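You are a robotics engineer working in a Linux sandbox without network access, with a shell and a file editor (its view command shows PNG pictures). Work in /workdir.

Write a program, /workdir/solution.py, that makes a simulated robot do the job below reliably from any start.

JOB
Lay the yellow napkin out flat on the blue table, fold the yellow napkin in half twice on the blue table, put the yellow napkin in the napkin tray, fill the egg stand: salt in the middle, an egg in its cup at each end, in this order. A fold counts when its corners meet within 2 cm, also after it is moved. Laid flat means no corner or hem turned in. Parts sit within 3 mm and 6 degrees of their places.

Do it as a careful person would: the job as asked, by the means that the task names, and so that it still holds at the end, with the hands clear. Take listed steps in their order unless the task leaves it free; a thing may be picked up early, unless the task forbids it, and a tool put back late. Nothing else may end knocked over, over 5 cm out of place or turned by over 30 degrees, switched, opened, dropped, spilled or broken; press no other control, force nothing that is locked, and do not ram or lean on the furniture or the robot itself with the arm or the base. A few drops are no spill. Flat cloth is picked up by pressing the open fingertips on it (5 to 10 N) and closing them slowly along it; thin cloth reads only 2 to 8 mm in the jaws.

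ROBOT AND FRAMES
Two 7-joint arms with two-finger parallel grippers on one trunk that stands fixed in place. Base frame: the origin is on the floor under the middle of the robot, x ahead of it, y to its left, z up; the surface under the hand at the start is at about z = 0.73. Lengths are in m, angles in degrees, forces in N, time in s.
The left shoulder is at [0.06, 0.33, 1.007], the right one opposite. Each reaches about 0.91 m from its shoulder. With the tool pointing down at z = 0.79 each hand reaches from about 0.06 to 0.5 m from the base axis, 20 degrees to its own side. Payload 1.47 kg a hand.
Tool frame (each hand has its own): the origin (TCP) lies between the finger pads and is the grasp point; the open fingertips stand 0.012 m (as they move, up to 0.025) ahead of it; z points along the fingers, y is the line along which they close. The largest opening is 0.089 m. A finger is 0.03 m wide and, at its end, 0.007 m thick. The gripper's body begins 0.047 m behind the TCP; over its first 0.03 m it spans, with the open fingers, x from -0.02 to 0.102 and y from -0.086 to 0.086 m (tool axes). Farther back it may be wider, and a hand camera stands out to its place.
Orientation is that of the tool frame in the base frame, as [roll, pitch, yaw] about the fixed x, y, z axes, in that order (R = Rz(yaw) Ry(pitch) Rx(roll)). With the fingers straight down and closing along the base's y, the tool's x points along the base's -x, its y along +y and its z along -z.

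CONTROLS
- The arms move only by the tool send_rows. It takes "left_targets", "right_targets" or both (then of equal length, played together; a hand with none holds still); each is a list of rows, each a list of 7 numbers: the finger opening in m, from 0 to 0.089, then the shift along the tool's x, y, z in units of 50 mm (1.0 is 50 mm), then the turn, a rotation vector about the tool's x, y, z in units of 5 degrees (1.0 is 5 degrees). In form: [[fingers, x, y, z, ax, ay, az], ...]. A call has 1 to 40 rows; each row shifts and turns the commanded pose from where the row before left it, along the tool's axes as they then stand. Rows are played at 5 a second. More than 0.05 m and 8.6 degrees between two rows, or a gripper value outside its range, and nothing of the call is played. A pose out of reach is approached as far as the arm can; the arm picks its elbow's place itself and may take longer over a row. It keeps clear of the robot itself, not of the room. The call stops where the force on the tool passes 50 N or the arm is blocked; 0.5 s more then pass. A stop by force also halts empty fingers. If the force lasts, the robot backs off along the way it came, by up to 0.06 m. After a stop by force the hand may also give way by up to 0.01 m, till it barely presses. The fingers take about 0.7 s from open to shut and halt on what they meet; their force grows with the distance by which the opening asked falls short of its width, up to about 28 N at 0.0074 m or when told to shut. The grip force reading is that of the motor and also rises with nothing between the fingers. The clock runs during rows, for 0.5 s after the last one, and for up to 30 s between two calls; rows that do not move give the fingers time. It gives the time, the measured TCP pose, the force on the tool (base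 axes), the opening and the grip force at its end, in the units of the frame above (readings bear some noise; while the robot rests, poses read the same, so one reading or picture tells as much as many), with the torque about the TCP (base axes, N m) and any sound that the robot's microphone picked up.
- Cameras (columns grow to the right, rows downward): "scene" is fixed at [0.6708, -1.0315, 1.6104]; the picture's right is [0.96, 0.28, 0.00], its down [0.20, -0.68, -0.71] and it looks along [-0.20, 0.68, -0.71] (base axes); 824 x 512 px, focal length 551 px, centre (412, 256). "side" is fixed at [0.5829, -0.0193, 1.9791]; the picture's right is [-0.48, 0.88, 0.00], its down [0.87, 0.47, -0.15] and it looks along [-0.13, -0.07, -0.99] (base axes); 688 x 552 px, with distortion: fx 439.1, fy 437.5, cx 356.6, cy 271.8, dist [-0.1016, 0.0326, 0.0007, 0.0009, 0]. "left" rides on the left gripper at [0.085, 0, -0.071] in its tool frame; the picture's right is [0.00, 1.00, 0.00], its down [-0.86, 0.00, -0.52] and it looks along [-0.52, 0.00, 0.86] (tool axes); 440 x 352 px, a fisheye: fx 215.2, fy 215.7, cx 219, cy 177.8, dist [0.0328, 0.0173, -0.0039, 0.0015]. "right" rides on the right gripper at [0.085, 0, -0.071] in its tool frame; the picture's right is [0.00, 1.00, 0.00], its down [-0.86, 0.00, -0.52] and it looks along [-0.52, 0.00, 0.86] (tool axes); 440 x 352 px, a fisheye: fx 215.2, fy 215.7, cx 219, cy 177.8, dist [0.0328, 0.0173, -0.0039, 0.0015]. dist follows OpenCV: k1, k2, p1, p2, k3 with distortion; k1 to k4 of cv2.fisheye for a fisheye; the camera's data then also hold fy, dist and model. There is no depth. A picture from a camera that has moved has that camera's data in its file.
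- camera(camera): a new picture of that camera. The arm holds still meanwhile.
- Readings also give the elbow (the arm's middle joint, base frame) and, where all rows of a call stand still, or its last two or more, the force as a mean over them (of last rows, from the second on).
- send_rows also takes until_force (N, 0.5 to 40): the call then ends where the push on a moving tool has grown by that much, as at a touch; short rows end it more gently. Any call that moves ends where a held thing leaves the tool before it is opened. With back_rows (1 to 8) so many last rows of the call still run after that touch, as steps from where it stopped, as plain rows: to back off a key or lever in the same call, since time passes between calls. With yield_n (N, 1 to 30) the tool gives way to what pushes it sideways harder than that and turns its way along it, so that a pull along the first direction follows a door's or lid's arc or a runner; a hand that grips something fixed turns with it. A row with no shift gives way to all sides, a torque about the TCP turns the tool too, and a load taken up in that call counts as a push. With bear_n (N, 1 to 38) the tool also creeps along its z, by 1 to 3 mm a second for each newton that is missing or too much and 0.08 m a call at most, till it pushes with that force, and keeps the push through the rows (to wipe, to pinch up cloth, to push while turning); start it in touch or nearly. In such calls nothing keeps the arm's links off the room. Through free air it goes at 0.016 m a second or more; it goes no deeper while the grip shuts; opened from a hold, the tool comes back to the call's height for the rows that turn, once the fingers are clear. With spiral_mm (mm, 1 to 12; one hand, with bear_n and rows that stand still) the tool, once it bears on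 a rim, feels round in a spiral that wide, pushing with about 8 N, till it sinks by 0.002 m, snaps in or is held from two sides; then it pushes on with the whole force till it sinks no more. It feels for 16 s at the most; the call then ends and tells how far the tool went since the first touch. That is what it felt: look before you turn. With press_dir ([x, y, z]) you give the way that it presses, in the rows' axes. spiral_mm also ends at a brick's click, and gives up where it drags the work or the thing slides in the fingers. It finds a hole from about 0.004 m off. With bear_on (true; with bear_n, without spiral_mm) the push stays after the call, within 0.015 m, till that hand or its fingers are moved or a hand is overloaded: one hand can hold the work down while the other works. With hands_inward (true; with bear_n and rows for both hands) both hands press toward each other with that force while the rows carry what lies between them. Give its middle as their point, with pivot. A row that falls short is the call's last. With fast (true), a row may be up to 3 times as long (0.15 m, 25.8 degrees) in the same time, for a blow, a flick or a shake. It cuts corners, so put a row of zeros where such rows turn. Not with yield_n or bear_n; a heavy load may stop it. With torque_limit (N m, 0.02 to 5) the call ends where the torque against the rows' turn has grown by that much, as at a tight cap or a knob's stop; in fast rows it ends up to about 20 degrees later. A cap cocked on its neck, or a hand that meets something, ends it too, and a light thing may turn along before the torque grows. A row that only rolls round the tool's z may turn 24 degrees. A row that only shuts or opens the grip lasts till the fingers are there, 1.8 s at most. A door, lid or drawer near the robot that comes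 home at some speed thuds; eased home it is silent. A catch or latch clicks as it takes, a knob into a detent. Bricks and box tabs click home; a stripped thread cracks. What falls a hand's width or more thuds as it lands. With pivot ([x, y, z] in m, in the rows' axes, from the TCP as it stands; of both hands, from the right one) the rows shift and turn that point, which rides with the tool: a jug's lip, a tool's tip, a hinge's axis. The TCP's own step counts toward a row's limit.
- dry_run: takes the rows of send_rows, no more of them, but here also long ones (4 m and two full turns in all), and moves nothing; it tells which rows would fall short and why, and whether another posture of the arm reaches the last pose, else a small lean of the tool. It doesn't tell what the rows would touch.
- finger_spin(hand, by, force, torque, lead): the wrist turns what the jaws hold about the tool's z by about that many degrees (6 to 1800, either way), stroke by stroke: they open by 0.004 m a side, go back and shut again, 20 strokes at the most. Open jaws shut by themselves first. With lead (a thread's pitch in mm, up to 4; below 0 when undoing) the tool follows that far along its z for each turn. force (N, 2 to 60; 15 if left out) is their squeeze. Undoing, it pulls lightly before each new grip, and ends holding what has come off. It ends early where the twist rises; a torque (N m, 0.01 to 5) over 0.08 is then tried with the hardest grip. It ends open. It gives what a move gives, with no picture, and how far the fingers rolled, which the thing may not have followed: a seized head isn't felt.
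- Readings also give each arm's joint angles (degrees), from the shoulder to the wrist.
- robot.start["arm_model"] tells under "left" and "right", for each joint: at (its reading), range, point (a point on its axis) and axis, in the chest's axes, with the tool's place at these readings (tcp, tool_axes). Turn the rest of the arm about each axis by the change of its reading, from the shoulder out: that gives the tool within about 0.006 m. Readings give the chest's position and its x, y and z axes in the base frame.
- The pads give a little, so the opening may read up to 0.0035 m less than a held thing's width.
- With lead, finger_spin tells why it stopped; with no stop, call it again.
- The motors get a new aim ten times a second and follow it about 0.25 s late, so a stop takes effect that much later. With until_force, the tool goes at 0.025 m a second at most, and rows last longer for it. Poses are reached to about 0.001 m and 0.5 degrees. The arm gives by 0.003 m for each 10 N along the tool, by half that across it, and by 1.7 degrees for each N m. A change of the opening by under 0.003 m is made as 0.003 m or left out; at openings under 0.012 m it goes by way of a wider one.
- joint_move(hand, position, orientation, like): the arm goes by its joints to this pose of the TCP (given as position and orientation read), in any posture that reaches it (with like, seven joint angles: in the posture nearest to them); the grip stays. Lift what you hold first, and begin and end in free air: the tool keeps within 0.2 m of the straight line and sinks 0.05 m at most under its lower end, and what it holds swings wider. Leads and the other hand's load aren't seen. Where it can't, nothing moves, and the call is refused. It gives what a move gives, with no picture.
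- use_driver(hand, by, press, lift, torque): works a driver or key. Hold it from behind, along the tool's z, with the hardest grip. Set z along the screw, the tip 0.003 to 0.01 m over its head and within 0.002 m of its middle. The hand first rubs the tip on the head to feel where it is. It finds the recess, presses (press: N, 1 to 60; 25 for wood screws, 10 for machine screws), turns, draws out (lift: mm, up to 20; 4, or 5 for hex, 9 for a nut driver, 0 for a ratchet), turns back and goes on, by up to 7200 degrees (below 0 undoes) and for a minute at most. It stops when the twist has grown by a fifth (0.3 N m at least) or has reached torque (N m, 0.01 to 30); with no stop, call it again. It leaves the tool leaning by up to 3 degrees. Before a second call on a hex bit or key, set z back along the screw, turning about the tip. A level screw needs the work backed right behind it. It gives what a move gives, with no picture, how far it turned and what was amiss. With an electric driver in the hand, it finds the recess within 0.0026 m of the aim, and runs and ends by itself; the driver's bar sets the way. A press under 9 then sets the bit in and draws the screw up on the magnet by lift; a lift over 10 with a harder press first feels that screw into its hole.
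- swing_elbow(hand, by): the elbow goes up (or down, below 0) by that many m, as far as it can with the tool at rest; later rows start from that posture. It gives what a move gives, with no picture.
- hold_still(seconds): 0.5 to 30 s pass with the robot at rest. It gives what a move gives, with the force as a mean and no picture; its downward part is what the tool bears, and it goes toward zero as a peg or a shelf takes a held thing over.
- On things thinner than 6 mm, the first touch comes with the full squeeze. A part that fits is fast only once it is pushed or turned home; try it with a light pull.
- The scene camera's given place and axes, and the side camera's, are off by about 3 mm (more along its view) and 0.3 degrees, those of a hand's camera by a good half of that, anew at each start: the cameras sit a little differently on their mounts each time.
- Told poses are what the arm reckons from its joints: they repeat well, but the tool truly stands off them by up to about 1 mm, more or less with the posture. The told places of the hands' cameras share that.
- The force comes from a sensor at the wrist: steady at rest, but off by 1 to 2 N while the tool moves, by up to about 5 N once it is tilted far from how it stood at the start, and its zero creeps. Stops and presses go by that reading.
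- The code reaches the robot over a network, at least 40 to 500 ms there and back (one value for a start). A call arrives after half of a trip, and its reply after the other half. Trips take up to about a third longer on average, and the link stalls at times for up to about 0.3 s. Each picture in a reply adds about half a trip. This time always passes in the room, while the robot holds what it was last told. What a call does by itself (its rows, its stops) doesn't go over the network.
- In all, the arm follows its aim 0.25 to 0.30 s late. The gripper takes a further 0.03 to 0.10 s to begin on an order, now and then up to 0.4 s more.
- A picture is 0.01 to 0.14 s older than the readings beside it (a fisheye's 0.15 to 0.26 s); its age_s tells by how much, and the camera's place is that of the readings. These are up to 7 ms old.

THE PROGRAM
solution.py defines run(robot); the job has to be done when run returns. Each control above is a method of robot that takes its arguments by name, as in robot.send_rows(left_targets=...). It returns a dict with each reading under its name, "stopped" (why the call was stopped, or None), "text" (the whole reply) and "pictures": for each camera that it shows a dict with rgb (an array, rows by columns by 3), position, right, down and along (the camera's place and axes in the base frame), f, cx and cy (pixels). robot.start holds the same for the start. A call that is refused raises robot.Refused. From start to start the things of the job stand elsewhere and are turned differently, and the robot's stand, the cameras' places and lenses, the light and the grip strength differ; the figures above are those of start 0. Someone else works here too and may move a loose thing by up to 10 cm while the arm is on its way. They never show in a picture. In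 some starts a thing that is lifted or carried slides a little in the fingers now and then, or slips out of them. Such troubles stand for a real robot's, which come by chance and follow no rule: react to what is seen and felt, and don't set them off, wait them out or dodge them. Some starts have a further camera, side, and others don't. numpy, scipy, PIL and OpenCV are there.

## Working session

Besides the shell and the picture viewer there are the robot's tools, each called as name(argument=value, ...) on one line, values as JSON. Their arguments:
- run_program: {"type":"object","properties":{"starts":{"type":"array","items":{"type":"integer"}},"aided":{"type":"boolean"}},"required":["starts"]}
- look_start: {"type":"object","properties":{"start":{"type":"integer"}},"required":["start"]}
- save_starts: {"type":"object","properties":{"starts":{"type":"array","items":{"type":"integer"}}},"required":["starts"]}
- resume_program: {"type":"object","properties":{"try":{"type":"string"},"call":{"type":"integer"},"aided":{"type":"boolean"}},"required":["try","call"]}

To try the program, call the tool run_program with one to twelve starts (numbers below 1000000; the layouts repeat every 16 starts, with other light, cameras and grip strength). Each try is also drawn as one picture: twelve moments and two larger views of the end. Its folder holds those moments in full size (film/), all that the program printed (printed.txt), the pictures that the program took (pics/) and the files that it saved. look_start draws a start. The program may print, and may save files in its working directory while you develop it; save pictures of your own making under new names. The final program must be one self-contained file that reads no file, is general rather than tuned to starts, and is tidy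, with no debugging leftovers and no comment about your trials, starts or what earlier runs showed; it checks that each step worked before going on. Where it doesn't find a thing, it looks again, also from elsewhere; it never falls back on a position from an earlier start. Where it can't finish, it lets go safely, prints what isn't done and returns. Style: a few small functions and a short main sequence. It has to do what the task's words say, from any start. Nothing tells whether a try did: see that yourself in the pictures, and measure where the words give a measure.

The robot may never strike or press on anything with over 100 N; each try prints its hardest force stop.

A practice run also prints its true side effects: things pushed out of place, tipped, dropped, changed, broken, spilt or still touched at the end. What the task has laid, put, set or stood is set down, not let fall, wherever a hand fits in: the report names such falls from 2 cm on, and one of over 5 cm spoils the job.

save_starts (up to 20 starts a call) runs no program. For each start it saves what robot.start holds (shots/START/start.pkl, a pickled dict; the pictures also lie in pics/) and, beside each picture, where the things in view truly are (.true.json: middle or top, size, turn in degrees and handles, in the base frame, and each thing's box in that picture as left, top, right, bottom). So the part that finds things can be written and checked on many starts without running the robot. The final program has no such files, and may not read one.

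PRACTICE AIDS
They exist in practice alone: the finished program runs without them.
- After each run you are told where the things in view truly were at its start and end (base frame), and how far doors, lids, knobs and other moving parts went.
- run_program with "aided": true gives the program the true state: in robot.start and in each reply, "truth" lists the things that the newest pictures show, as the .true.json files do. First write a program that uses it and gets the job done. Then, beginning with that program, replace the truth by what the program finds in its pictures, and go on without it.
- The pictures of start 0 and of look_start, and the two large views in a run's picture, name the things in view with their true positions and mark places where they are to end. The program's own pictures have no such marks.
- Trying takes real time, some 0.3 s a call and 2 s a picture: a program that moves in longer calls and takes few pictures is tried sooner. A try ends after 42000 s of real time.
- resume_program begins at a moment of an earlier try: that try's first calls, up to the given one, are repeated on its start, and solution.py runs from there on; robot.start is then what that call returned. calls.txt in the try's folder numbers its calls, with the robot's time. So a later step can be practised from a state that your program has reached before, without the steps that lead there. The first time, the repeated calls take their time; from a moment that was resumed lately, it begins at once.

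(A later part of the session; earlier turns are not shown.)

```bash
cd /workdir; cat src/f_napkin.py; cat src/y_debug.py; cat exp/e57.py
```

```text
# ---------------------------------------------------------------- reading the napkin

STRIPE = 0.025
STRIPE_MARGINS = (0.017, 0.042)         # between the outer stripes and their hems
INSET = 0.015                           # from a corner to the middle of the fingers
TIP_DEPTH = 0.0043                      # how much of a corner's tip is averaged to place it

# A place to pinch: its index on the rim, how surely it is a corner of the cloth, and how far it stands out.
Site = collections.namedtuple('Site', 'index xy inward corner tip')


def normal(v):
    return np.array([-v[1], v[0]])


def meeting(p, u, q, v):
    """Where the line through p along u meets the line through q along v."""
    return p + u * cross(q - p, v) / cross(u, v)


def quadrangle(rim):
    """The corners of the four lines that fit a rim best, counterclockwise."""
    rough = cv2.boxPoints(cv2.minAreaRect(rim.astype(np.float32))).astype(float)
    rough = rough[::1 if cross(rough[1] - rough[0], rough[2] - rough[1]) > 0 else -1]
    lines = []
    for a, b in zip(rough, np.roll(rough, -1, 0)):
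        along, inward = unit(b - a), normal(unit(b - a))
        s, d = ((rim - (a + b) / 2) @ np.c_[along, inward]).T
        side = (np.abs(s) < 0.36 * np.linalg.norm(b - a)) & (d < d.mean())
        slope, depth = stats.siegelslopes(d[side][::3], s[side][::3]) if side.sum() > 9 else (0, 0)
        lines.append(((a + b) / 2 + depth * inward, along + np.clip(slope, -0.8, 0.8) * inward))
    return np.array([meeting(*last, *line) for last, line in zip(lines[-1:] + lines, lines)])


class Outline:
    """The napkin as seen from above: its rim and the quadrangle that fits it, counterclockwise, and its white stripes."""

    def __init__(self, view, mask):
        self.view, self.rim = view, trace(view, mask)
        self.middle, self.corners = view.xy[mask].mean(0), quadrangle(self.rim)
        self.sides = np.linalg.norm(np.roll(self.corners, -1, 0) - self.corners, axis=1)
        self.blunt = spatial.distance.cdist(self.corners, self.rim).min(1)
        self.spread = cv2.contourArea(self.rim.astype(np.float32)) / CLOTH ** 2
        self.white = (view.yellow < 0.66 * np.percentile(view.yellow[mask], 70)).astype(np.float32)
        back, ahead = self.rim - np.roll(self.rim, 14, 0), np.roll(self.rim, -14, 0) - self.rim
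        self.bend = np.degrees(np.arctan2(cross(back, ahead), (back * ahead).sum(1)))
        self.tips = np.flatnonzero((self.bend == ndimage.maximum_filter1d(self.bend, 25, mode='wrap')) & (self.bend > 33))

    def nearest(self, xy):
        return self.rim[np.linalg.norm(self.rim - xy, axis=1).argmin()]

    def walk(self, i, way):
        return self.rim[(i + way * np.arange(400)) % len(self.rim)]

    def stripe_beside(self, points, inward):
        """How well a stripe runs along these points at one of the margins that it keeps from a hem."""
        near = np.linspace(0.002, 0.006, 3)
        margins = np.add.outer(STRIPE_MARGINS, (-0.002, 0, 0.002)).reshape(-1, 1, 1, 1)
        inner, outer = (self.view.sample(self.white, points + (margins + offsets[:, None, None]) * inward).mean((1, 2))
                        for offsets in (np.r_[near, STRIPE - near], np.r_[-near, STRIPE + near]))
        return (inner - outer).max()

    def corner(self, i):
        """How surely a tip is a corner of the cloth: square, with a stripe along one of its hems."""
        ahead, back = self.walk(i, 1), self.walk(i, -1)
        flanks = unit(ahead[40] - ahead[8]), unit(back[40] - back[8])
        if abs(flanks[0] @ flanks[1]) > 0.32:
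            return 0.0
        apex = meeting(ahead[8], flanks[0], back[8], flanks[1])
        match = max(self.stripe_beside(apex + np.outer(np.arange(0.008, 0.06, 0.003), a), b) for a, b in (flanks, flanks[::-1]))
        return ramp(match, 0.45, 0.7) * ramp(np.linalg.norm(apex - self.rim[i]), 0.016, 0.007)

    def hem(self, i, j):
        """How surely the rim from i to j is one hem: straight, with the stripes beside it or square to it."""
        count, chord = (j - i) % len(self.rim), self.rim[j] - self.rim[i]
        straight = ramp(np.linalg.norm(chord) * 1000 / max(count, 1), 0.88, 0.96)
        if not straight or not 80 < count < 370:
            return 0.0
        points, inward = self.walk(i, 1)[6:count - 6:4], normal(unit(chord))
        band = self.view.sample(self.white, points + np.arange(0.005, 0.05, 0.004)[:, None, None] * inward)
        square = band.mean(0).var() / (band.var() + 0.02)
        return straight * max(0.15, ramp(self.stripe_beside(points, inward), 0.25, 0.6), 0.8 * ramp(square, 0.4, 0.7))

    def sites(self):
        sites, step = [], round(INSET * 1000)
        for i in self.tips:
            ahead, back, corner, tip = self.walk(i, 1), self.walk(i, -1), self.corner(i), ramp(self.bend[i], 30, 100)
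            sites += [Site(i, flank[step], way * normal(unit(flank[42] - flank[6])), corner, 0.6 * tip) for way, flank in ((1, ahead), (-1, back))]
            if self.bend[i] > 55:
                sites.append(Site(i, ahead[0], unit(ahead[25] + back[25] - 2 * ahead[0]), corner, tip))
        for i in range(0, len(self.rim), 18):
            if np.abs(np.roll(self.bend, 16 - i)[:33]).max() < 33:
                sites.append(Site(i, self.rim[i], normal(unit(self.walk(i, 1)[14] - self.walk(i, -1)[14])), 0.0, 0.0))
        return sites

    def worth(self, a, b):
        """How much holding these two sites promises to open the napkin, and whether they end one whole hem."""
        a, b = (a, b) if (b.index - a.index) % len(self.rim) < len(self.rim) / 2 else (b, a)
        chord, hem = self.rim[b.index] - self.rim[a.index], self.hem(a.index, b.index)
        length, across = np.linalg.norm(chord), ramp(min(s.inward @ normal(unit(chord)) for s in (a, b)), 0.5, 0.9)
        whole = hem * across * ramp(length, CLOTH - 0.03, CLOTH - 0.012) * (length < CLOTH + 0.015) * ramp(min(a.tip, b.tip), 0.2, 0.4)
        doubled = hem * min(a.corner, b.corner) * (length < CLOTH - 0.03)
        ends = sum(0.8 * s.corner + 0.3 * s.tip for s in (a, b)) * (1 - 0.7 * doubled)
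        return ends + min(length, 0.33) / 0.3 + (1.5 * hem + 2 * whole) * (0.7 + 0.3 * across), whole > 0.3

    def facing(self, way):
        """The corners, counterclockwise, beginning with the side that faces this way."""
        return np.roll(self.corners, -np.argmax(cross(way, np.roll(self.corners, -1, 0) - self.corners) / self.sides), 0)

    def is_flat(self, slack=0.0):
        return self.spread > 0.95 - 3 * slack and self.sides.min() > CLOTH - 0.016 - slack and self.blunt.max() < 0.009 + slack

    def misfit(self, folds):
        """How far the rim is from the rectangle that so many true folds leave."""
        excess = np.sort(self.sides) - CLOTH / np.repeat([1 + (folds > 0), 1 + (folds > 1)], 2) - 0.003
        return max(excess.max(), -0.6 * excess.min(), self.blunt.max(), 0.1 * (0.97 - self.spread * 2 ** folds))


def aside(hand, xy):
    return at((0.38, xy[1] + SIDE[hand] * 0.3), 1.06), down(270 * SIDE[hand]), OPEN


def view_napkin(arms, table, xy, z=TABLE):
    """Looks from above, and again from elsewhere while the napkin is not wholly in view."""
    others = [table.spot(0.2, 0.5), table.spot(0.2, 0.25), table.spot(0.2, 0.75)]
    for attempt in range(5):
        xy = np.clip(xy, table.spot(0.1, 0.8), table.spot(0.26, 0.25))
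        arms.settle({'right': eye(xy, 0.42, -270), 'left': aside('left', (0, min(xy[1], table.left - 0.4)))})
        view = Overhead(arms.picture('right'), xy, 0.32, z)
        mask = napkin_mask(view, table.things) & (view.xy[..., 0] > table.front - 0.03)
        if mask.sum() < 3000:
            xy = others[attempt % 3]
            continue
        outline = Outline(view, mask)
        note(arms, outline)
        if np.abs(outline.rim[:, 1] - xy[1]).max() < 0.22 or np.abs(outline.middle[1] - xy[1]) < 0.03:
            return outline
        xy = outline.middle
    raise Failed('the napkin is not in view')


def calibrate_right(arms, xy):
    """Finds how the right camera sits on its mount: its error turns with the hand, the napkin does not."""
    views = []
    for yaw, half in ((-90, 0.1), (-270, 0.085)):
        p = at(np.clip(xy, (0.4, -0.4), (0.52, -0.1)) + 0.085 * heading(yaw), 1.06)
        arms.travel({'right': (p, down(yaw), OPEN)})
        views.append(Overhead(arms.picture('right'), xy, half).yellow)
    match = ndimage.zoom(cv2.matchTemplate(*views, cv2.TM_CCOEFF_NORMED), 121 / 31, order=3)
    shift = (np.array(np.unravel_index(match.argmax(), match.shape)) - 60) / 4000
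    if match.max() > 0.8:
        arms.lens_offset['right'] += down(-270).T @ at(shift, 0) / 2
    log('lens right', arms.lens_offset['right'] * 1000, match.max())


def near_corner(arms, table, hand, expected, way):
    """The napkin's corner beside this hand, at the end from which this way leads; None if it is not near the place."""
    view = Overhead(arms.picture(hand), expected, 0.11)
    inward, steps = -SIDE[hand] * normal(way), np.arange(-0.05, 0.08, 0.001)
    cloth = view.sample(napkin_mask(view, table.things).astype(np.float32), expected + steps[:, None, None] * way + steps[:, None] * inward) > 0.5
    if cloth.any():
        weights = cloth * np.exp(-np.add.outer(steps, steps) / TIP_DEPTH)
        tip = np.array([weights.sum(1), weights.sum(0)]) @ steps / weights.sum() - TIP_DEPTH
        return expected + tip[0] * way + tip[1] * inward if np.abs(tip).max() < 0.04 else None


def is_unmoved(arms, hand, outline, xy):
    """Whether this hand's camera shows the napkin's rim near this place where the outline has it."""
    view = Overhead(arms.picture(hand), xy, 0.09)
    drawn, near = view.covered(outline.rim), np.linalg.norm(view.xy - xy, axis=-1) < 0.045
    seen = napkin_mask(view) & near
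    overlap = (drawn & seen).sum() / (drawn & near | seen).sum()
    log('unmoved', overlap)
    return overlap > 0.6

# ---- debugging
ARMS = []
NOTES = [0]
RNG = []
LAST = []
LAST_TEXT = []


def log(*items):
    def short(v):
        if isinstance(v, (float, np.floating)):
            return f'{v:.3f}'
        if isinstance(v, np.ndarray):
            return str(np.round(v, 4).tolist())
        if isinstance(v, dict) and 'own_corners' in v:
            return f"own={v['own_corners']} top={v['top_z']} open={v['lies_open']}"
        return v.split('; the commanded')[0][:200] if isinstance(v, str) else str(v)
    with open('log.txt', 'a') as f:
        f.write(f"{ARMS[0].state['time']:6.1f} " + ' '.join(short(v) for v in items) + '\n')


def napkin(arms, fresh=False):
    if fresh:
        arms.state.update(arms.robot.camera(camera='scene'))
    t = arms.state.get('truth') or []
    found = [o for o in (t['things'] if isinstance(t, dict) else t) if o['name'] == 'yellow napkin']
    return found[0] if found else None


SCENES = [(.67, -1.03), (.76, -1.04), (.48, .76), (.62, .54), (.76, .59), (.15, -.87), (.75, -.92), (.71, .47), (.5, 1.14), (.01, .42), (.7, .74), (.63, 1.24), (.72, -.97), (.72, -.93), (.61, .96), (.76, .96)]


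def layout():
    return int(np.linalg.norm(np.array(SCENES) - ARMS[0].robot.start['pictures']['scene']['position'][:2], axis=1).argmin())


def note_close(arms, view, edges):
    NOTES[0] += 1
    im = np.ascontiguousarray(cv2.remap(view.pic['rgb'], view.uv, None, cv2.INTER_CUBIC)[..., ::-1])
    marked = im.copy()
    marked[edges] = (255, 0, 0)
    c = truth(arms, 'close')
    for q in [] if c is None else c:
        q = (view.lens + (q - view.lens) * (view.z - view.lens[2]) / (q[2] - view.lens[2]))[:2]
        cv2.circle(marked, tuple(int(round(x)) for x in (q - view.origin)[::-1] / view.cell), 2, (0, 255, 0), -1)
    im = cv2.resize(np.hstack([im[::-1, ::-1], marked[::-1, ::-1]]), None, fx=1.5, fy=1.5, interpolation=cv2.INTER_CUBIC)
    cv2.putText(im, '' if c is None else str(round(1000 * spatial.distance.pdist(c).max())), (5, 320), 0, 1, (0, 0, 0), 2)
    cv2.imwrite(f'close_{NOTES[0]:02d}.png', im)


def posture(arms, tag):
    log('POSTURE', tag, *(np.round(arms.state[h + '_joint angles']).astype(int) for h in HANDS), *(np.round(arms.state[h + '_elbow'], 2) for h in HANDS))


def truth(arms, tag):
    n = napkin(arms, True)
    if n:
        c = np.array(n['own_corners'])
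        log('TRUTH', tag, 'apart', round(1000 * spatial.distance.pdist(c).max()), n)
        return c


def in_tray(arms, yaw, seen=None):
    n = napkin(arms, True)
    t = arms.state.get('truth') or []
    t = [o for o in (t['things'] if isinstance(t, dict) else t) if o['name'] in ('tray', 'napkin tray')]
    if n and t:
        c, xy, a = np.array(n['own_corners']), np.array(t[0].get('centre', t[0].get('top')))[:2], t[0].get('turn', t[0].get('yaw', 0))
        d = yaw + 45 - (yaw - a) % 90
        q = np.c_[(c[:, :2] - xy) @ heading(d + np.array([-45, 45])) + 0.1165, c[:, 2] - 0.736]
        log('WALLS', round(1000 * spatial.distance.pdist(c).max()), np.round(q * 1000).astype(int).tolist(), 'top', n['top_z'], 'tray', xy, a, None if seen is None else (seen.xy - xy) * 1000)


def shot(arms, hand, tag):
    NOTES[0] += 1
    im = cv2.resize(arms.picture(hand)['rgb'][20:290, 70:370, ::-1], None, fx=2, fy=2, interpolation=cv2.INTER_CUBIC)
    cv2.imwrite(f'shot_{NOTES[0]:02d}_{tag}.png', im)


def mark(o, bar):
    name, im, px = LAST
    for g in bar.grips:
        cv2.arrowedLine(im, px(g.start - g.site.inward * g.opening / 2), px(g.start + g.site.inward * g.opening / 2), (0, 0, 255) if g.hand == 'right' else (255, 0, 0), 3, tipLength=.3)
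    cv2.imwrite(name, im)


def peek(arms, hands, tag):
    NOTES[0] += 1
    crops = [arms.picture(h)['rgb'][140:290, 145:295, ::-1] for h in hands]
    im = cv2.resize(np.hstack(crops + [np.zeros_like(crops[0])] * (2 - len(crops))), None, fx=2, fy=2, interpolation=cv2.INTER_CUBIC)
    cv2.putText(im, f"{arms.state['time']:.0f} {tag} {[round(arms.width(h) * 1000, 1) for h in hands]}", (5, 290), 0, .8, (0, 255, 0), 2)
    cv2.imwrite(f'peek_{NOTES[0]:02d}_{tag}.png', im)


def note(arms, o):
    pic = o.view.pic
    view = Overhead(pic, o.view.xy.mean((0, 1)), 0.26)
    im = np.ascontiguousarray(cv2.remap(pic['rgb'], view.uv, None, cv2.INTER_CUBIC)[::-1, ::-1, ::-1])
    px = lambda p: tuple(int(round(x)) for x in (np.array(im.shape[1::-1]) - 1 - (np.asarray(p[:2]) - view.origin)[::-1] / view.cell))
    for i in o.tips:
        if o.corner(i) > 0:
            cv2.putText(im, f'{o.corner(i):.1f}', px(o.rim[i]), 0, .7, (255, 255, 255), 2)
    n = napkin(arms, True)
    for p in n['own_corners'] if n else []:
        cv2.drawMarker(im, px(p), (0, 255, 0), 0, 12, 2)
    cv2.putText(im, f"t={arms.state['time']:.0f} a={o.spread:.2f}", (5, 510), 0, 1, (0, 0, 0), 2)
    NOTES[0] += 1
    cv2.imwrite(f'nap_{NOTES[0]:02d}.png', im)
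    LAST[:] = f'nap_{NOTES[0]:02d}.png', im, px
    log('view', NOTES[0], o.spread, np.round(o.sides, 3), np.round(o.blunt * 1000), n)
    log('quad', o.corners)
    log('joints', *(np.round(arms.state[h + '_joint angles']).astype(int) for h in HANDS))


def note_things(arms, view, found, merit):
    pic = [p for p in arms.state['pictures'].values()][-1]
    im = np.ascontiguousarray(cv2.remap(pic['rgb'], view.uv, None, cv2.INTER_CUBIC)[..., ::-1])
    names = {'cup': 'egg cup', 'egg': 'boiled egg', 'salt': 'salt shaker', 'holder': 'pulp egg holder', 'stand': 'egg stand', 'tray': 'tray'}
    NOTES[0] += 1
    for t in found:
        cv2.polylines(im, [np.round((view.silhouette(t.body()) - view.origin) / view.cell * 8).astype(np.int32)[:, ::-1]], True, (0, 0, 255), 1, cv2.LINE_AA, 3)
        T = arms.state.get('truth') or []
        T = [o.get('centre', o.get('top')) for o in (T['things'] if isinstance(T, dict) else T) if o['name'] == names[t.kind]]
        error = min((t.xy - c[:2] for c in T), key=np.linalg.norm) * 1000 if T else None
        log('seen', NOTES[0], t.kind, t.xy, t.foot, 'lying' if t.lying else '', round(t.yaw), merit, 'err', None if error is None else np.round(error, 1))
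    cv2.imwrite(f'thing_{NOTES[0]:02d}.png', im[::-1, ::-1])


def seated(arms):
    T = arms.state.get('truth') or []
    T = T['things'] if isinstance(T, dict) else T
    stand = [o['centre'] for o in T if o['name'] == 'egg stand']
    if not stand:
        return 'no stand in truth'
    rel = lambda o: np.round((np.array(o['centre']) - stand[0]) * 1000).astype(int).tolist()[:2]
    return ' '.join(f"{o['name'].split()[-1]}{rel(o)}z{o['foot_top_z'][0]}t{o['tilt']}".replace(' ', '') for o in T
                    if o['name'] in ('egg cup', 'boiled egg', 'salt shaker') and abs(rel(o)[0]) < 40)


def posture(arms, tag):
    log('POSTURE', tag, *(np.round(arms.state[h + '_joint angles']).astype(int) for h in HANDS), *(np.round(arms.state[h + '_elbow'], 3) for h in HANDS))


def fine(arms, bar):
    above, beside, below, under, *rising, raised, shut = bar.taking()
    rows, _ = arms.rows([above, {**beside, 'step': 0.03}, below, under, *rising, raised, {**bar.pose(bar.middle + (0.008, 0), 0.045, 0)}, {**bar.pose(bar.middle + (0.024, 0), 0.13, 0), 'step': 0.04}], 0.012, 8)
    text = arms.robot.dry_run(**{h + '_targets': r[:40] for h, r in rows.items()})['text']
    if 'fall short' not in text:
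        return 'ok'
    import re
    m = re.search(r'(left|right)[^\n]*?row (\d+): (?:the )?([^;]*)', text)
    return f'{m.group(1)[0]}{m.group(2)}/{len(rows["left"])}{m.group(3).split()[-1][:4]}' if m else text[:150]


def run(robot):
    arms = Arms(robot)
    ARMS.append(arms)
    try:
        table = Table(arms)
        front = round((table.front - 0.02) / 0.05) * 0.05 + 0.02
        y0 = -0.197
        xy = np.array([front + 0.19, y0])
        for variant in (0.0, 0.3):
            if variant >= 0:
                arms.settle({'right': eye(xy, 0.42, -270), 'left': aside('left', (0, min(xy[1], table.left - 0.4)))})
                arms.travel(Clamps(front, y0 + np.array([0.08, -0.08]), (48, 55)).taking()[0])
            for h in HANDS:
                if variant or h == 'left':
                    arms.state.update(robot.swing_elbow(hand=h, by=variant if h == 'right' else 0.3))
            posture(arms, variant)
            for dy in (-0.02, 0, 0.02, 0.045):
                out = []
                for pitch in (42, 48, 55, 62, 70):
                    res = []
                    for back in (0, 0.008, 0.016):
                        res.append(fine(arms, Clamps(front - back, y0 + dy + np.array([0.08, -0.08]), (48, pitch))))
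                        if res[-1] != 'ok':
                            break
                    out.append(f'{pitch}:' + ','.join(res))
                log('dy', dy, *out)
    except Exception:
        import traceback
        log(*traceback.format_exc().split('\n')[-6:])
```

```bash
cd /workdir; cat src/a_head.py src/b_arms.py; cat dev/f1c.py; ls runs | tail -30
```

```text
"""Lays out, folds and stows the napkin, then fills the egg stand."""
import collections
import contextlib
import itertools

import cv2
import numpy as np
from scipy import ndimage, optimize, spatial, stats
from scipy.spatial.transform import Rotation

HANDS = ('left', 'right')
SIDE = {'left': 1, 'right': -1}
TABLE = 0.73
OPEN = 0.089
TIPS = 0.026            # from the TCP to the tips of nearly shut fingers
CLOTH = 0.33            # the napkin's side
UP = np.array([0.0, 0.0, 1.0])


class Failed(Exception):
    """A step that cannot be finished."""


def unit(v):
    return np.asarray(v, float) / max(np.linalg.norm(v), 1e-9)


def heading(degrees):
    return np.array([np.cos(np.radians(degrees)), np.sin(np.radians(degrees))])


def bearing(v):
    return np.degrees(np.arctan2(v[1], v[0]))


def wrapped(degrees):
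    return (degrees + 180) % 360 - 180


def at(xy, z):
    return np.array([xy[0], xy[1], z])


def best(choices):
    """The (merit, choice) pair with the most merit."""
    return max(choices, key=lambda pair: pair[0])


def turn(axis, degrees):
    return Rotation.from_rotvec(unit(axis) * np.radians(degrees)).as_matrix()


# ---------------------------------------------------------------- arms

def down(yaw):
    """Fingers down; at yaw 0 they close along y and the camera is on the robot's side."""
    return turn(UP, yaw) @ np.diag([-1.0, 1.0, -1.0])


def from_shoulder(hand, p):
    return np.asarray(p) - [0.06, 0.33 * SIDE[hand], 1.007]


def in_reach(hand, p, axes):
    pointing = axes[..., 2]
    v = from_shoulder(hand, p) - 0.247 * pointing
    return np.hypot((v * pointing).sum(-1), np.linalg.norm(np.cross(v, pointing), axis=-1) - 0.076) < 0.622


def reaching(hand, p, yaw):
    """Fingers down, and leaning outward no more than the reach demands."""
    v = from_shoulder(hand, p)
    choices = Rotation.from_rotvec(np.outer(np.radians(range(0, 80, 2)), unit([v[1], -v[0], 0]))).as_matrix() @ down(yaw)
    return choices[np.argmax(np.r_[in_reach(hand, p, choices)[:-1], True])]


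def wrist_allows(hand, xy, yaw):
    """Whether the wrist's last joint keeps off its ends with the hand at this place and yaw."""
    return abs(SIDE[hand] * (yaw - bearing(from_shoulder(hand, at(xy, 0)))) - 180) < 173


def pack(hand, p, axes, opening):
    """A pose as numbers to interpolate: position, lean (a rotation vector), the wrist's yaw, opening."""
    axis = np.cross(-UP, axes[:, 2])
    lean = unit(axis) * np.arctan2(np.linalg.norm(axis), -axes[2, 2])
    yaw = bearing(-(Rotation.from_rotvec(-lean).as_matrix() @ axes)[:, 0])
    return np.r_[p, lean, np.radians(SIDE[hand] * ((SIDE[hand] * yaw + 20) % 360 - 20)), opening]


def unpack(v):
    return v[:3], Rotation.from_rotvec(v[3:6]).as_matrix() @ down(np.degrees(v[6])), v[7]


def hand_points(p, axes, opening):
    """Points on the fingers, body and camera of a hand in this pose."""
    fingers = [(x, side * (opening / 2 + out), z) for x in (-0.015, 0, 0.015) for side in (-1, 1)
               for out, z in ((0.007, TIPS), (0.015, 0), (0.03, -0.025), (0.042, -0.047))]
    body = [(x, y, z) for x in (-0.035, 0, 0.035) for y in np.linspace(-0.06, 0.06, 5) for z in (-0.085, -0.115)]
    camera = [(x, y, z) for x, z in ((0.07, -0.06), (0.102, -0.047), (0.11, -0.085)) for y in (-0.025, 0, 0.025)]
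    return p + np.array(fingers + body + camera) @ axes.T


class Arms:
    """Moves the hands along straight lines in the base frame and keeps the last readings."""

    def __init__(self, robot):
        self.robot = robot
        self.state = dict(robot.start)
        self.grip = {h: min(OPEN, self.state[h + '_width']) for h in HANDS}
        self.lens_offset = {h: np.zeros(3) for h in HANDS}
        self.hue = {}

    def position(self, hand):
        return np.array(self.state[hand + '_position'], float)

    def axes(self, hand):
        return Rotation.from_euler('xyz', self.state[hand + '_orientation'], degrees=True).as_matrix()

    def width(self, hand):
        return self.state[hand + '_width']

    def picture(self, hand):
        self.state.update(self.robot.camera(camera=hand))
        pic = self.state['pictures'][hand]
        return dict(pic, position=pic['position'] + self.axes(hand) @ self.lens_offset[hand],
                    hue=self.hue.setdefault(hand, table_hue(pic)))

    def rows(self, legs, step, swing):
        now = {h: (self.position(h), self.axes(h), self.grip[h]) for h in HANDS if any(h in leg for leg in legs)}
        rows = {h: [] for h in now}
        for leg in legs:
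            goal = {h: tuple(old if new is None else new for old, new in
                             itertools.zip_longest(now[h], leg.get(h, ()))) for h in now}
            ends = {h: (pack(h, *now[h]), pack(h, *goal[h])) for h in now}
            count = max([leg.get('rows', 1)] + [int(np.ceil(max(
                np.linalg.norm((b - a)[:3]) / leg.get('step', step),
                np.degrees(np.hypot(np.linalg.norm((b - a)[3:6]) * 1.3, (b - a)[6] * 1.05)) / swing))) for a, b in ends.values()])
            for h, (a, b) in ends.items():
                for p, axes, opening in map(unpack, np.linspace(a, b, count + 1)[1:]):
                    last_p, last_axes, _ = now[h]
                    twist = Rotation.from_matrix(last_axes.T @ axes).as_rotvec(degrees=True)
                    rows[h].append(np.r_[np.clip(opening, 0, OPEN), last_axes.T @ (p - last_p) / 0.05, twist / 5].tolist())
                    now[h] = (p, axes, opening)
        return rows, {h: pose[0] for h, pose in now.items()}

    def move(self, *legs, step=0.048, **options):
        """Each leg maps hands to (position, axes, opening); None keeps a value. Returns what cut the move short."""
        rows, goals = self.rows(legs, step, 22 if options.get('fast') else 8)
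        for i in range(0, len(next(iter(rows.values()))), 40):
            part = {h: r[i:i + 40] for h, r in rows.items()}
            self.state.update(self.robot.send_rows(**{h + '_targets': r for h, r in part.items()}, **options))
            if self.state['stopped']:
                log('STOP', self.state['stopped'])
                return self.state['stopped']
            self.grip.update({h: r[-1][0] for h, r in part.items()})
        if any(np.linalg.norm(self.position(h) - goal) > 0.015 for h, goal in goals.items()):
            log('SHORT', {h: np.round(self.position(h) - goal, 3).tolist() for h, goal in goals.items()}, repr([l for l in self.state['text'].split('\n') if 'short' in l]))
            return 'out of reach'

    def travel(self, *legs):
        """A quick move through free air that comes to rest after each leg."""
        return self.move(*(part for leg in legs for part in (leg, {})), {}, step=0.09, fast=True)

    def can(self, *legs, step=0.09):
        rows, _ = self.rows(legs, step, 22)
        text = self.robot.dry_run(**{h + '_targets': r[:40] for h, r in rows.items()})['text']
        if 'fall short' in text:
            log('CANNOT', text)
        return 'fall short' not in text

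    def swing_elbow(self, hand, by):
        with contextlib.suppress(self.robot.Refused):
            self.state.update(self.robot.swing_elbow(hand=hand, by=by))

    def settle(self, poses):
        """Takes empty hands to these poses high over the table, by the joints if an arm has wound itself up."""
        self.travel(poses)
        for hand in [*poses] * 2:
            p, axes, _ = poses[hand]
            inward = -SIDE[hand] * bearing(from_shoulder(hand, p))
            like = [inward, 0, 0, 110, 0, 70, inward - 180 + SIDE[hand] * np.degrees(pack(hand, p, axes, 0)[6])]
            strain = np.abs(np.subtract(self.state[hand + '_joint angles'], like))[[0, 2, 3, 6]].max()
            if strain > 85 or np.linalg.norm(self.position(hand) - p) > 0.015:
                log('WOUND', hand, np.round(self.state[hand + '_joint angles']), np.round(like), self.position(hand) - p)
                with contextlib.suppress(self.robot.Refused):
                    angles = Rotation.from_matrix(axes).as_euler('xyz', degrees=True)
                    self.state.update(self.robot.joint_move(hand=hand, position=list(p), orientation=list(angles), like=like))
                    log('UNWOUND', hand, np.round(self.state[hand + '_joint angles']))
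"""fold 1, every attempt, per held corner: state before, widths, corner relative to the fingertips when hung and after release"""
import sys,re,ast,glob,numpy as np,pickle
def own(l): return np.array(ast.literal_eval(re.search(r'own=(\[\[.*?\]\])',l).group(1)))*1000
def nums(l): return [float(x) for x in re.findall(r'-?\d+\.\d+(?:e-?\d+)?',l)][1:]
rows=[]
for d in sorted(sum([glob.glob('runs/%s_start*'%a) for a in sys.argv[1:]],[])):
    L=open(d+'/log.txt').read().split('\n'); n=0
    for f in [i for i,l in enumerate(L) if 'FOLD out' in l and 'lane' in l]:
        nxt=lambda key: next((i for i in range(f,min(f+16,len(L))) if key in L[i]),None)
        b,p,t,r,k=nxt('TRUTH before'),nxt(' pinch '),nxt(' tips '),nxt('TRUTH released'),nxt('TRUTH look')
        if None in (b,p,t,r,k): continue
        c0=max(i for i in range(f) if ' corners ' in L[i]); c1=nxt(' corners ')
        if 'None' in L[c0]+L[c1]: continue
        n+=1
        v0=np.array(nums(L[c0])[:4]).reshape(2,2)*1000; v1=np.array(nums(L[c1])[:4]).reshape(2,2)*1000
        tips=np.array(nums(L[t])[:6]).reshape(2,3)*1000; w=np.array(nums(L[t])[6:8])*1000; pw=np.array(nums(L[p])[-4:])*1000
        B,R,K=own(L[b]),own(L[r]),own(L[k]); held=[np.linalg.norm(B[:,:2]-v,axis=1).argmin() for v in v0]; rest=[j for j in range(4) if j not in held]
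        yaw=float(L[f].split()[-3]); lane=np.array(nums(L[f])[1:3])*1000; span=np.linalg.norm(tips[0]-tips[1])
        ex=np.array(nums(L[c1])[4:8]).reshape(2,2)*1000; way=np.array([np.cos(np.radians(yaw)),np.sin(np.radians(yaw))]); left=np.array([-way[1],way[0]])
        for h,s in enumerate((1,-1)):
            def fr(q,v):
                a=v[0]-v[1]; a=a/np.linalg.norm(a); return np.array([q[0]*a[1]-q[1]*a[0],s*(q[:2]@a)])
            low=min(rest,key=lambda j:np.linalg.norm(R[j,:2]-v1[h])); j=held[h]
            tl=ex.mean(0)+80*way+s*span/2*left
            hang=np.array([(K[j,:2]-tl)@way,s*(K[j,:2]-tl)@left,K[j,2]-730-68])
            rows.append(dict(d=d[5:8]+'/'+d.split('start')[1],n=n,h='LR'[h],idx=j,before=np.r_[fr(B[j,:2]-v0[h],v0),B[j,2]-731],w=np.array([pw[h],pw[2+h],w[h]]),hang=hang,rel=np.r_[fr(R[j,:2]-tips[h,:2],v1),R[j,2]-731],low=np.r_[fr(R[low,:2]-v1[h],v1),R[low,2]-731],vis=np.r_[fr(K[low,:2]-v1[h],v1),K[low,2]-731],moved=fr(R[low]-K[low],v1),exp=fr(K[low,:2]-ex[h],v1),yaw=yaw,seen=np.degrees(np.arctan2(*(v1[0]-v1[1])[::-1]))-90,out=nums(L[f])[0],front=lane[0],lowb=B[low,2]-731,aim=fr(tips[h,:2]-v1[h],v1),gap=np.r_[fr(R[j]-R[low],v1),R[j,2]-R[low,2]]))
pickle.dump(rows,open('v/f1b.pkl','wb'))
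F=lambda v:''.join('%4.0f'%x for x in v)
for a,b in zip(rows[::2],rows[1::2]):
    print(a['d'].ljust(7),a['n'],'front %3.0f out %3.0f yaw %3.0f seen %5.1f'%(a['front'],a['out']*1000,a['yaw'],a['seen']-a['yaw']),*(' | exp'+F(r['exp'])+' vis'+F(r['vis'])+' moved'+F(r['moved'])+' zb%3.0f'%r['lowb'] for r in (a,b)))
054_start116
054_start117
054_start118
054_start120
054_start121
054_start122
054_start124
054_start126
054_start127
055_start112
055_start114
055_start115
055_start117
055_start120
055_start122
056_start112
056_start117
057_start0
058_start144
058_start145
058_start147
058_start148
058_start149
058_start151
058_start152
058_start154
058_start155
058_start156
058_start157
058_start159
```

```bash
cd /workdir; cat dev/hist2.py; python3 dev/hist2.py 052 054 058 | cut -c1-200
```

```text
"""what each corner went through before fold 1, against how it lay and how it sat in the pinch"""
import sys,re,ast,glob,numpy as np,pickle
def own(l): return np.array(ast.literal_eval(re.search(r'own=(\[\[.*?\]\])',l).group(1)))*1000
F=lambda v:''.join('%4.0f'%x for x in v)
R={(r['d'],r['n'],r['h']):r for r in pickle.load(open('v/f1b.pkl','rb'))}
out=[]
for d in sorted(sum([glob.glob('runs/%s_start*'%a) for a in sys.argv[1:]],[])):
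    L=open(d+'/log.txt').read().split('\n'); hist=[[] for _ in range(4)]; C=None; kind=''; n=0; name=d[5:8]+'/'+d.split('start')[1]
    for i,l in enumerate(L):
        w=l.split()
        if len(w)<2: continue
        if w[1]=='view' and 'own=' in l: C=own(l)
        if w[1]=='BAR':
            facing=float(l.split('facing')[1].split()[0]); kind=('T' if 'toward' in l else 'W' if 'whole' in l else 'b')+('r' if facing>0 and 'toward' not in l else '')
        if w[1]=='SMOOTH':
            r=next(x for x in L[i:i+4] if 'TRUTH rough' in x) if any('TRUTH rough' in x for x in L[i:i+4]) else None
            if r:
                q=np.array(ast.literal_eval(l[l.index('[['):l.index(']]')+2]))*1000; 
                s=next(x for x in L[i:i+6] if 'TRUTH smooth' in x); mv=(own(s)-own(r))[:,:2].mean(0); c=own(r)[:,:2]
                hist[int(np.argmax((c-c.mean(0))@mv))].append('s')
        if w[1]=='FOLD' and 'lane' in l:
            kind='F'
            if any('TRUTH released' in x for x in L[i:i+16]) and not any('None' in x for x in L[i-2:i+12] if ' corners ' in x):
                n+=1
                for h in 'LR':
                    r=R.get((name,n,h))
                    if r: out.append((len([x for x in hist[r['idx']] if x!='s']),''.join(x+' ' for x in hist[r['idx']]),name,n,h,r))
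        if w[1]=='pinch' and C is not None:
            for g in ast.literal_eval(l[l.index('[('):l.index(')]')+2]):
                dist=np.linalg.norm(C[:,:2]-np.array(g[1])*1000,axis=1)
                if dist.min()<55: hist[dist.argmin()].append(kind)
            if kind!='F':
                for hh in hist:
                    if hh and hh[-1]!=kind: hh.append('.')
for k,h,name,n,side,r in sorted(out,key=lambda o:(o[3]>1,o[1][::-1])):
    print(name.ljust(7),n,side,h.replace(' ','')[-26:].rjust(26),' b',F(r['before']),' hang',F(r['hang']),' rel',F(r['rel']))
052/101 1 L                             b   -1   8   0  hang    0  21   2  rel  -18  22   7
052/111 1 L                             b    1   1   2  hang   -2   9 -19  rel   -9  11   0
052/98  1 L                             b    0   3   0  hang   -8   6 -20  rel  -14  14   1
054/114 1 L                             b    0  -0   0  hang    2  13  -8  rel  -16  14  10
054/115 1 R                             b   -0   1   0  hang    2  18   3  rel  -13  17   2
054/118 1 L                             b    0   1   0  hang    0  19   0  rel  -14  17   1
058/147 1 L                             b   -1  -0   1  hang   -2  14  -2  rel  -12  11   1
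058/149 1 L                             b   -2   0   0  hang   -2  19  -3  rel  -12  18   3
058/155 1 L                             b   -1   3   0  hang   -0  19   1  rel  -15  19   2
058/157 1 L                             b   -0   1   0  hang   -0  18   0  rel  -19  22   1
052/106 1 L                  br.......  b    3   1   4  hang    2  15  12  rel  -27  12  12
052/106 1 R                  br.......  b   23 -16  12  hang    0  10  13  rel   -5  11  15
052/96  1 L                     b.....  b    5  -0   0  hang    2  10   8  rel  -17  11   5
052/96  1 R                     b.....  b    0  -0   0  hang   -0  17   2  rel   -1  14   2
054/112 1 L                     br....  b   -1   1   2  hang   -0  21   2  rel  -22  16   3
054/126 1 R                       b...  b    1   3   0  hang    4  22  -1  rel  -18  20   0
052/110 1 L                      br...  b   -1   2   0  hang    0  22   1  rel  -18  20   3
054/118 1 R                        b..  b   -1  -2   0  hang   -2   7   0  rel  -15   5   3
054/124 1 L                         T.  b   -1   2   0  hang    0  21   1  rel  -20  17   1
052/101 1 R                       brT.  b   -2  -0   1  hang   -4  15   1  rel  -23  13   3
054/121 1 L                       brT.  b   -0   3  10  hang   -2  21  13  rel  -17  19  11
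058/154 1 L                       brT.  b   -0   1   0  hang   -0  17   3  rel  -23  13   3
054/122 1 R                 brWWsTWrW.  b   -3  -2   0  hang   -0  10   2  rel  -22  16   0
052/110 1 R                        Wr.  b   10  -9   9  hang   -0   1  11  rel  -17   4  14
058/156 1 R                     b.TWr.  b    1  -1   0  hang   -1  11  12  rel  -16  10  11
058/156 1 L                     brTWr.  b   -2   2   3  hang   -2  14  19  rel  -24  15   9
052/109 1 L                        br.  b   -0   1   0  hang    0  17  -1  rel  -13  17   6
052/99  1 L                        br.  b    0  -3   1  hang    0  13   2  rel  -17  12   9
054/127 1 L                        br.  b    0   4   3  hang   -2  20   1  rel  -18  18   4
058/155 1 R                       bbr.  b   -3   1   0  hang   -0  20   1  rel  -17  18   3
052/109 1 R                      brbr.  b    0  -1   0  hang    0   9  10  rel  -16   9   6
052/111 1 R                      brbr.  b    1   0   0  hang    0  13   1  rel  -16  10   2
052/99  1 R                      brbr.  b   -2  -1   0  hang    0  17   2  rel  -15  15   3
054/124 1 R                        Ts.  b   -1   0   0  hang    1  19   3  rel  -16  18   2
054/126 1 L                        Ts.  b   -2   3  11  hang    0  24   0  rel  -19  23   9
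054/114 1 R                       brs.  b    1   1   0  hang   -0  14   2  rel  -17   9   4
058/151 1 R                       brs.  b   -0   1   0  hang    0   7   8  rel  -24  15   2
052/100 1 L                          T  b    6   4   0  hang   -0  19   1  rel  -15  21   0
052/108 1 R                          T  b    2  -8   0  hang   -5  10  -2  rel  -18   8   1
054/117 1 L                          T  b   -2   6   0  hang   -0  25   1  rel  -15  23   5
058/144 1 L                          T  b   -1   5   9  hang    0  27   3  rel  -23  23   1
058/145 1 L                          T  b   -0   2   2  hang    0  17   8  rel  -19  15   7
058/159 1 L                          T  b   -1   3   3  hang    0  20   8  rel  -20  20   6
052/103 1 L                        T.T  b    2   3   7  hang   -0  15  11  rel  -21  13  17
052/103 1 R                      brT.T  b    2  -0   0  hang    0  17   3  rel  -16  15   1
052/108 1 L                        b.T  b    1   6   0  hang   -0  21   1  rel  -21  19   4
058/152 1 R                      brs.T  b   -2   3   5  hang   -0  22   3  rel  -19  23   4
058/148 1 L                       brTT  b   -2   2   4  hang   -0  14  22  rel  -25  15  20
052/100 1 R                        brT  b    2  -9   0  hang    0   3   2  rel  -21   6   1
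054/120 1 R                        brT  b    0   1   0  hang   -0  17   2  rel  -17  18   5
058/145 1 R                        brT  b    1   0   0  hang   -0  18   1  rel  -17  16   4
054/116 1 L                     bbrbrT  b   -1   2   0  hang    0  20   2  rel  -19  19   6
054/116 1 R                   bbrbrbrT  b   -3   4  16  hang   -6  11  18  rel  -26  22   3
052/98  1 R                         br  b   -2  -4   0  hang    0  16   1  rel  -12  14   5
054/115 1 L                         br  b   -1   1   0  hang    2  16   2  rel  -20  15   2
058/149 1 R                         br  b   -1   1   0  hang   -2  16   0  rel  -19  16   2
054/112 1 R                    br....s  b   -4   3  21  hang    0  15  21  rel  -16  23  25
054/121 1 R                     bbr..s  b    0  -0   0  hang    1  13   3  rel  -16   9   2
054/122 1 L                br.s.TWrW.s  b    3   3   0  hang   -2   8   6  rel  -19  11   6
058/147 1 R                       br.s  b    6  -1   8  hang   -0  12  11  rel  -13  15  11
054/127 1 R                     brbr.s  b    5  -4   0  hang   -2  27  19  rel  -18  27   4
058/154 1 R                     br.s.s  b   -1   4   3  hang    0  16  13  rel  -12  15  17
058/151 1 L                    b.brs.s  b   -1   2   4  hang   -2   0  20  rel  -29   7  14
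054/117 1 R                      br.Ts  b   -1  -1   0  hang    0  14   2  rel  -14  14   1
058/148 1 R                     b..TTs  b   -2   0   0  hang    0  13   2  rel  -22  13   2
054/120 1 L                       brTs  b    1   3   0  hang   -0  15  -2  rel  -18  11   0
058/144 1 R                       brTs  b    0   3   0  hang    2   6   3  rel  -19  12   1
058/159 1 R                       brTs  b    1   7   6  hang   -0  22  10  rel  -15  18  10
058/152 1 L                        sTs  b    0   3   7  hang    2  17  16  rel  -16  19  11
058/157 1 R                        brs  b    1   0   0  hang   -0  15   1  rel  -18  14   2
054/121 2 L                  b.TW.....  b    0   2  11  hang   -0  13   4  rel  -19  12   5
058/144 2 L                    br.....  b   -2   3   1  hang    0  19   3  rel  -17  20   9
058/152 4 R  brWs.s..brWW..WWWWWs.....  b   -2   2   0  hang   -0  19   3  rel   -2  18   6
054/115 2 L                      F....  b   -0   2   0  hang   -0  18   1  rel  -19  19   8
054/118 2 R                      F....  b   -1  -2   0  hang    0  15   1  rel  -14  15   1
058/156 3 R            b.TWr.F..br....  b   -1  -1   0  hang    1  15   2  rel   -7  10   0
058/156 3 L            b..s.brbrF.T...  b   -2   1   0  hang    2  24  14  rel  -20  23  13
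058/152 4 L rs.TF.b.s..Fbrbr....W.b...  b   -0   1   0  hang   -0  19   0  rel  -23  18   3
058/154 2 L                    br.b...  b    2   4   6  hang    2  19   1  rel  -23  20  10
058/154 2 R                     Tsb...  b   -2  -0   0  hang    2   1   8  rel  -21   3   6
058/156 2 R                 br..brs...  b   -2  -3   0  hang   -3  11   0  rel  -21   9   6
058/159 3 R               br...br..F..  b   -1   2   0  hang    0  14  12  rel  -30  10   5
058/159 3 L                TF.....sF..  b    1   4   4  hang   -2  18  14  rel  -25  17  14
058/159 2 R                  br...br..  b   -1   2   0  hang   -6   4 -16  rel   -9  -2   1
054/115 2 R                     brbr..  b   -0   1   5  hang    2  18   3  rel  -20  16   7
054/120 2 R                     brbr..  b   -1   0   2  hang   -2   9   2  rel  -23  11   2
058/147 2 R            brWb.....brbr..  b   -0   3   4  hang   -0  11  19  rel  -26  10  19
058/152 2 L               brs.TF.b.s..  b    0   2  10  hang   -2  19  13  rel  -10  20   8
054/118 2 L                    b.W.bT.  b    3   4  11  hang   -1   7  16  rel  -13   8  15
054/120 2 L                 brTsF.brW.  b   -2  -1   2  hang   -2  22   1  rel  -17  19  11
058/154 3 R           brT.F.brbsbr..b.  b   -0   3   6  hang    2  17  14  rel  -13  19  19
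058/154 3 L          br.s.sFbrb...brb.  b    4   4   0  hang   -0  16   8  rel  -19  16   7
058/155 2 R            b.WsbrbrbrW.br.  b   -4   1  19  hang    0   4  19  rel  -21   2  19
058/155 2 L                 F...br.br.  b   -2   4   7  hang    0  20  12  rel  -25  22   9
054/121 2 R                   W..brbr.  b    1   3   7  hang   -0  15  24  rel  -21  21  19
058/152 2 R               sTsFbrbs..s.  b   -5  -1   6  hang    0   6  26  rel  -13   6  22
058/155 3 R            F...br.br.F.brT  b   -2   3   0  hang   -0  21   2  rel  -16  21   8
058/145 3 R            br...T..W.s.brT  b    2   1   0  hang   -0  18   1  rel  -24  16   8
058/152 3 L           brW...brWW..WWWW  b   -2   2   8  hang    2  17  12  rel  -15  12  13
058/145 2 R                brTF...brWb  b    1  -1   0  hang    0  15   6  rel  -16  14   6
058/159 4 L         TF.....sF..F....br  b   -1   3   2  hang    0  22   7  rel  -21  21  17
058/159 4 R       br...br..F..F...brbr  b   -2  -0   0  hang    0   8   8  rel  -15   8   1
058/156 2 L                  b..s.brbr  b   -2   3  11  hang    2  20  14  rel  -24  17  14
058/144 2 R                 br.sbrbrbr  b   -1   4   5  hang   -0  10  14  rel  -15  13  13
058/159 2 L                   TF.....s  b    0   2   1  hang    0  20  13  rel  -21  23  16
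058/145 2 L                TF.brT....s  b   -1  -0   0  hang   -2  20   3  rel  -23  18   5
058/147 2 L        brW.brbrbrbrbrbr..s  b    3   6  12  hang   -0  11  26  rel   -9  14  27
058/152 3 R  sTsFbrbs..s.F...s.s.s.s.s  b   -5   2   6  hang  -10  17   0  rel  -12  15   8
058/155 3 L       b.WsbrbrbrW.br.FbrTs  b    9  -5   0  hang   -2  28  -1  rel    2  23   7
058/145 3 L           brTF...brWbFbrTs  b    2   4   0  hang   -0  11  14  rel  -16  16  10
```

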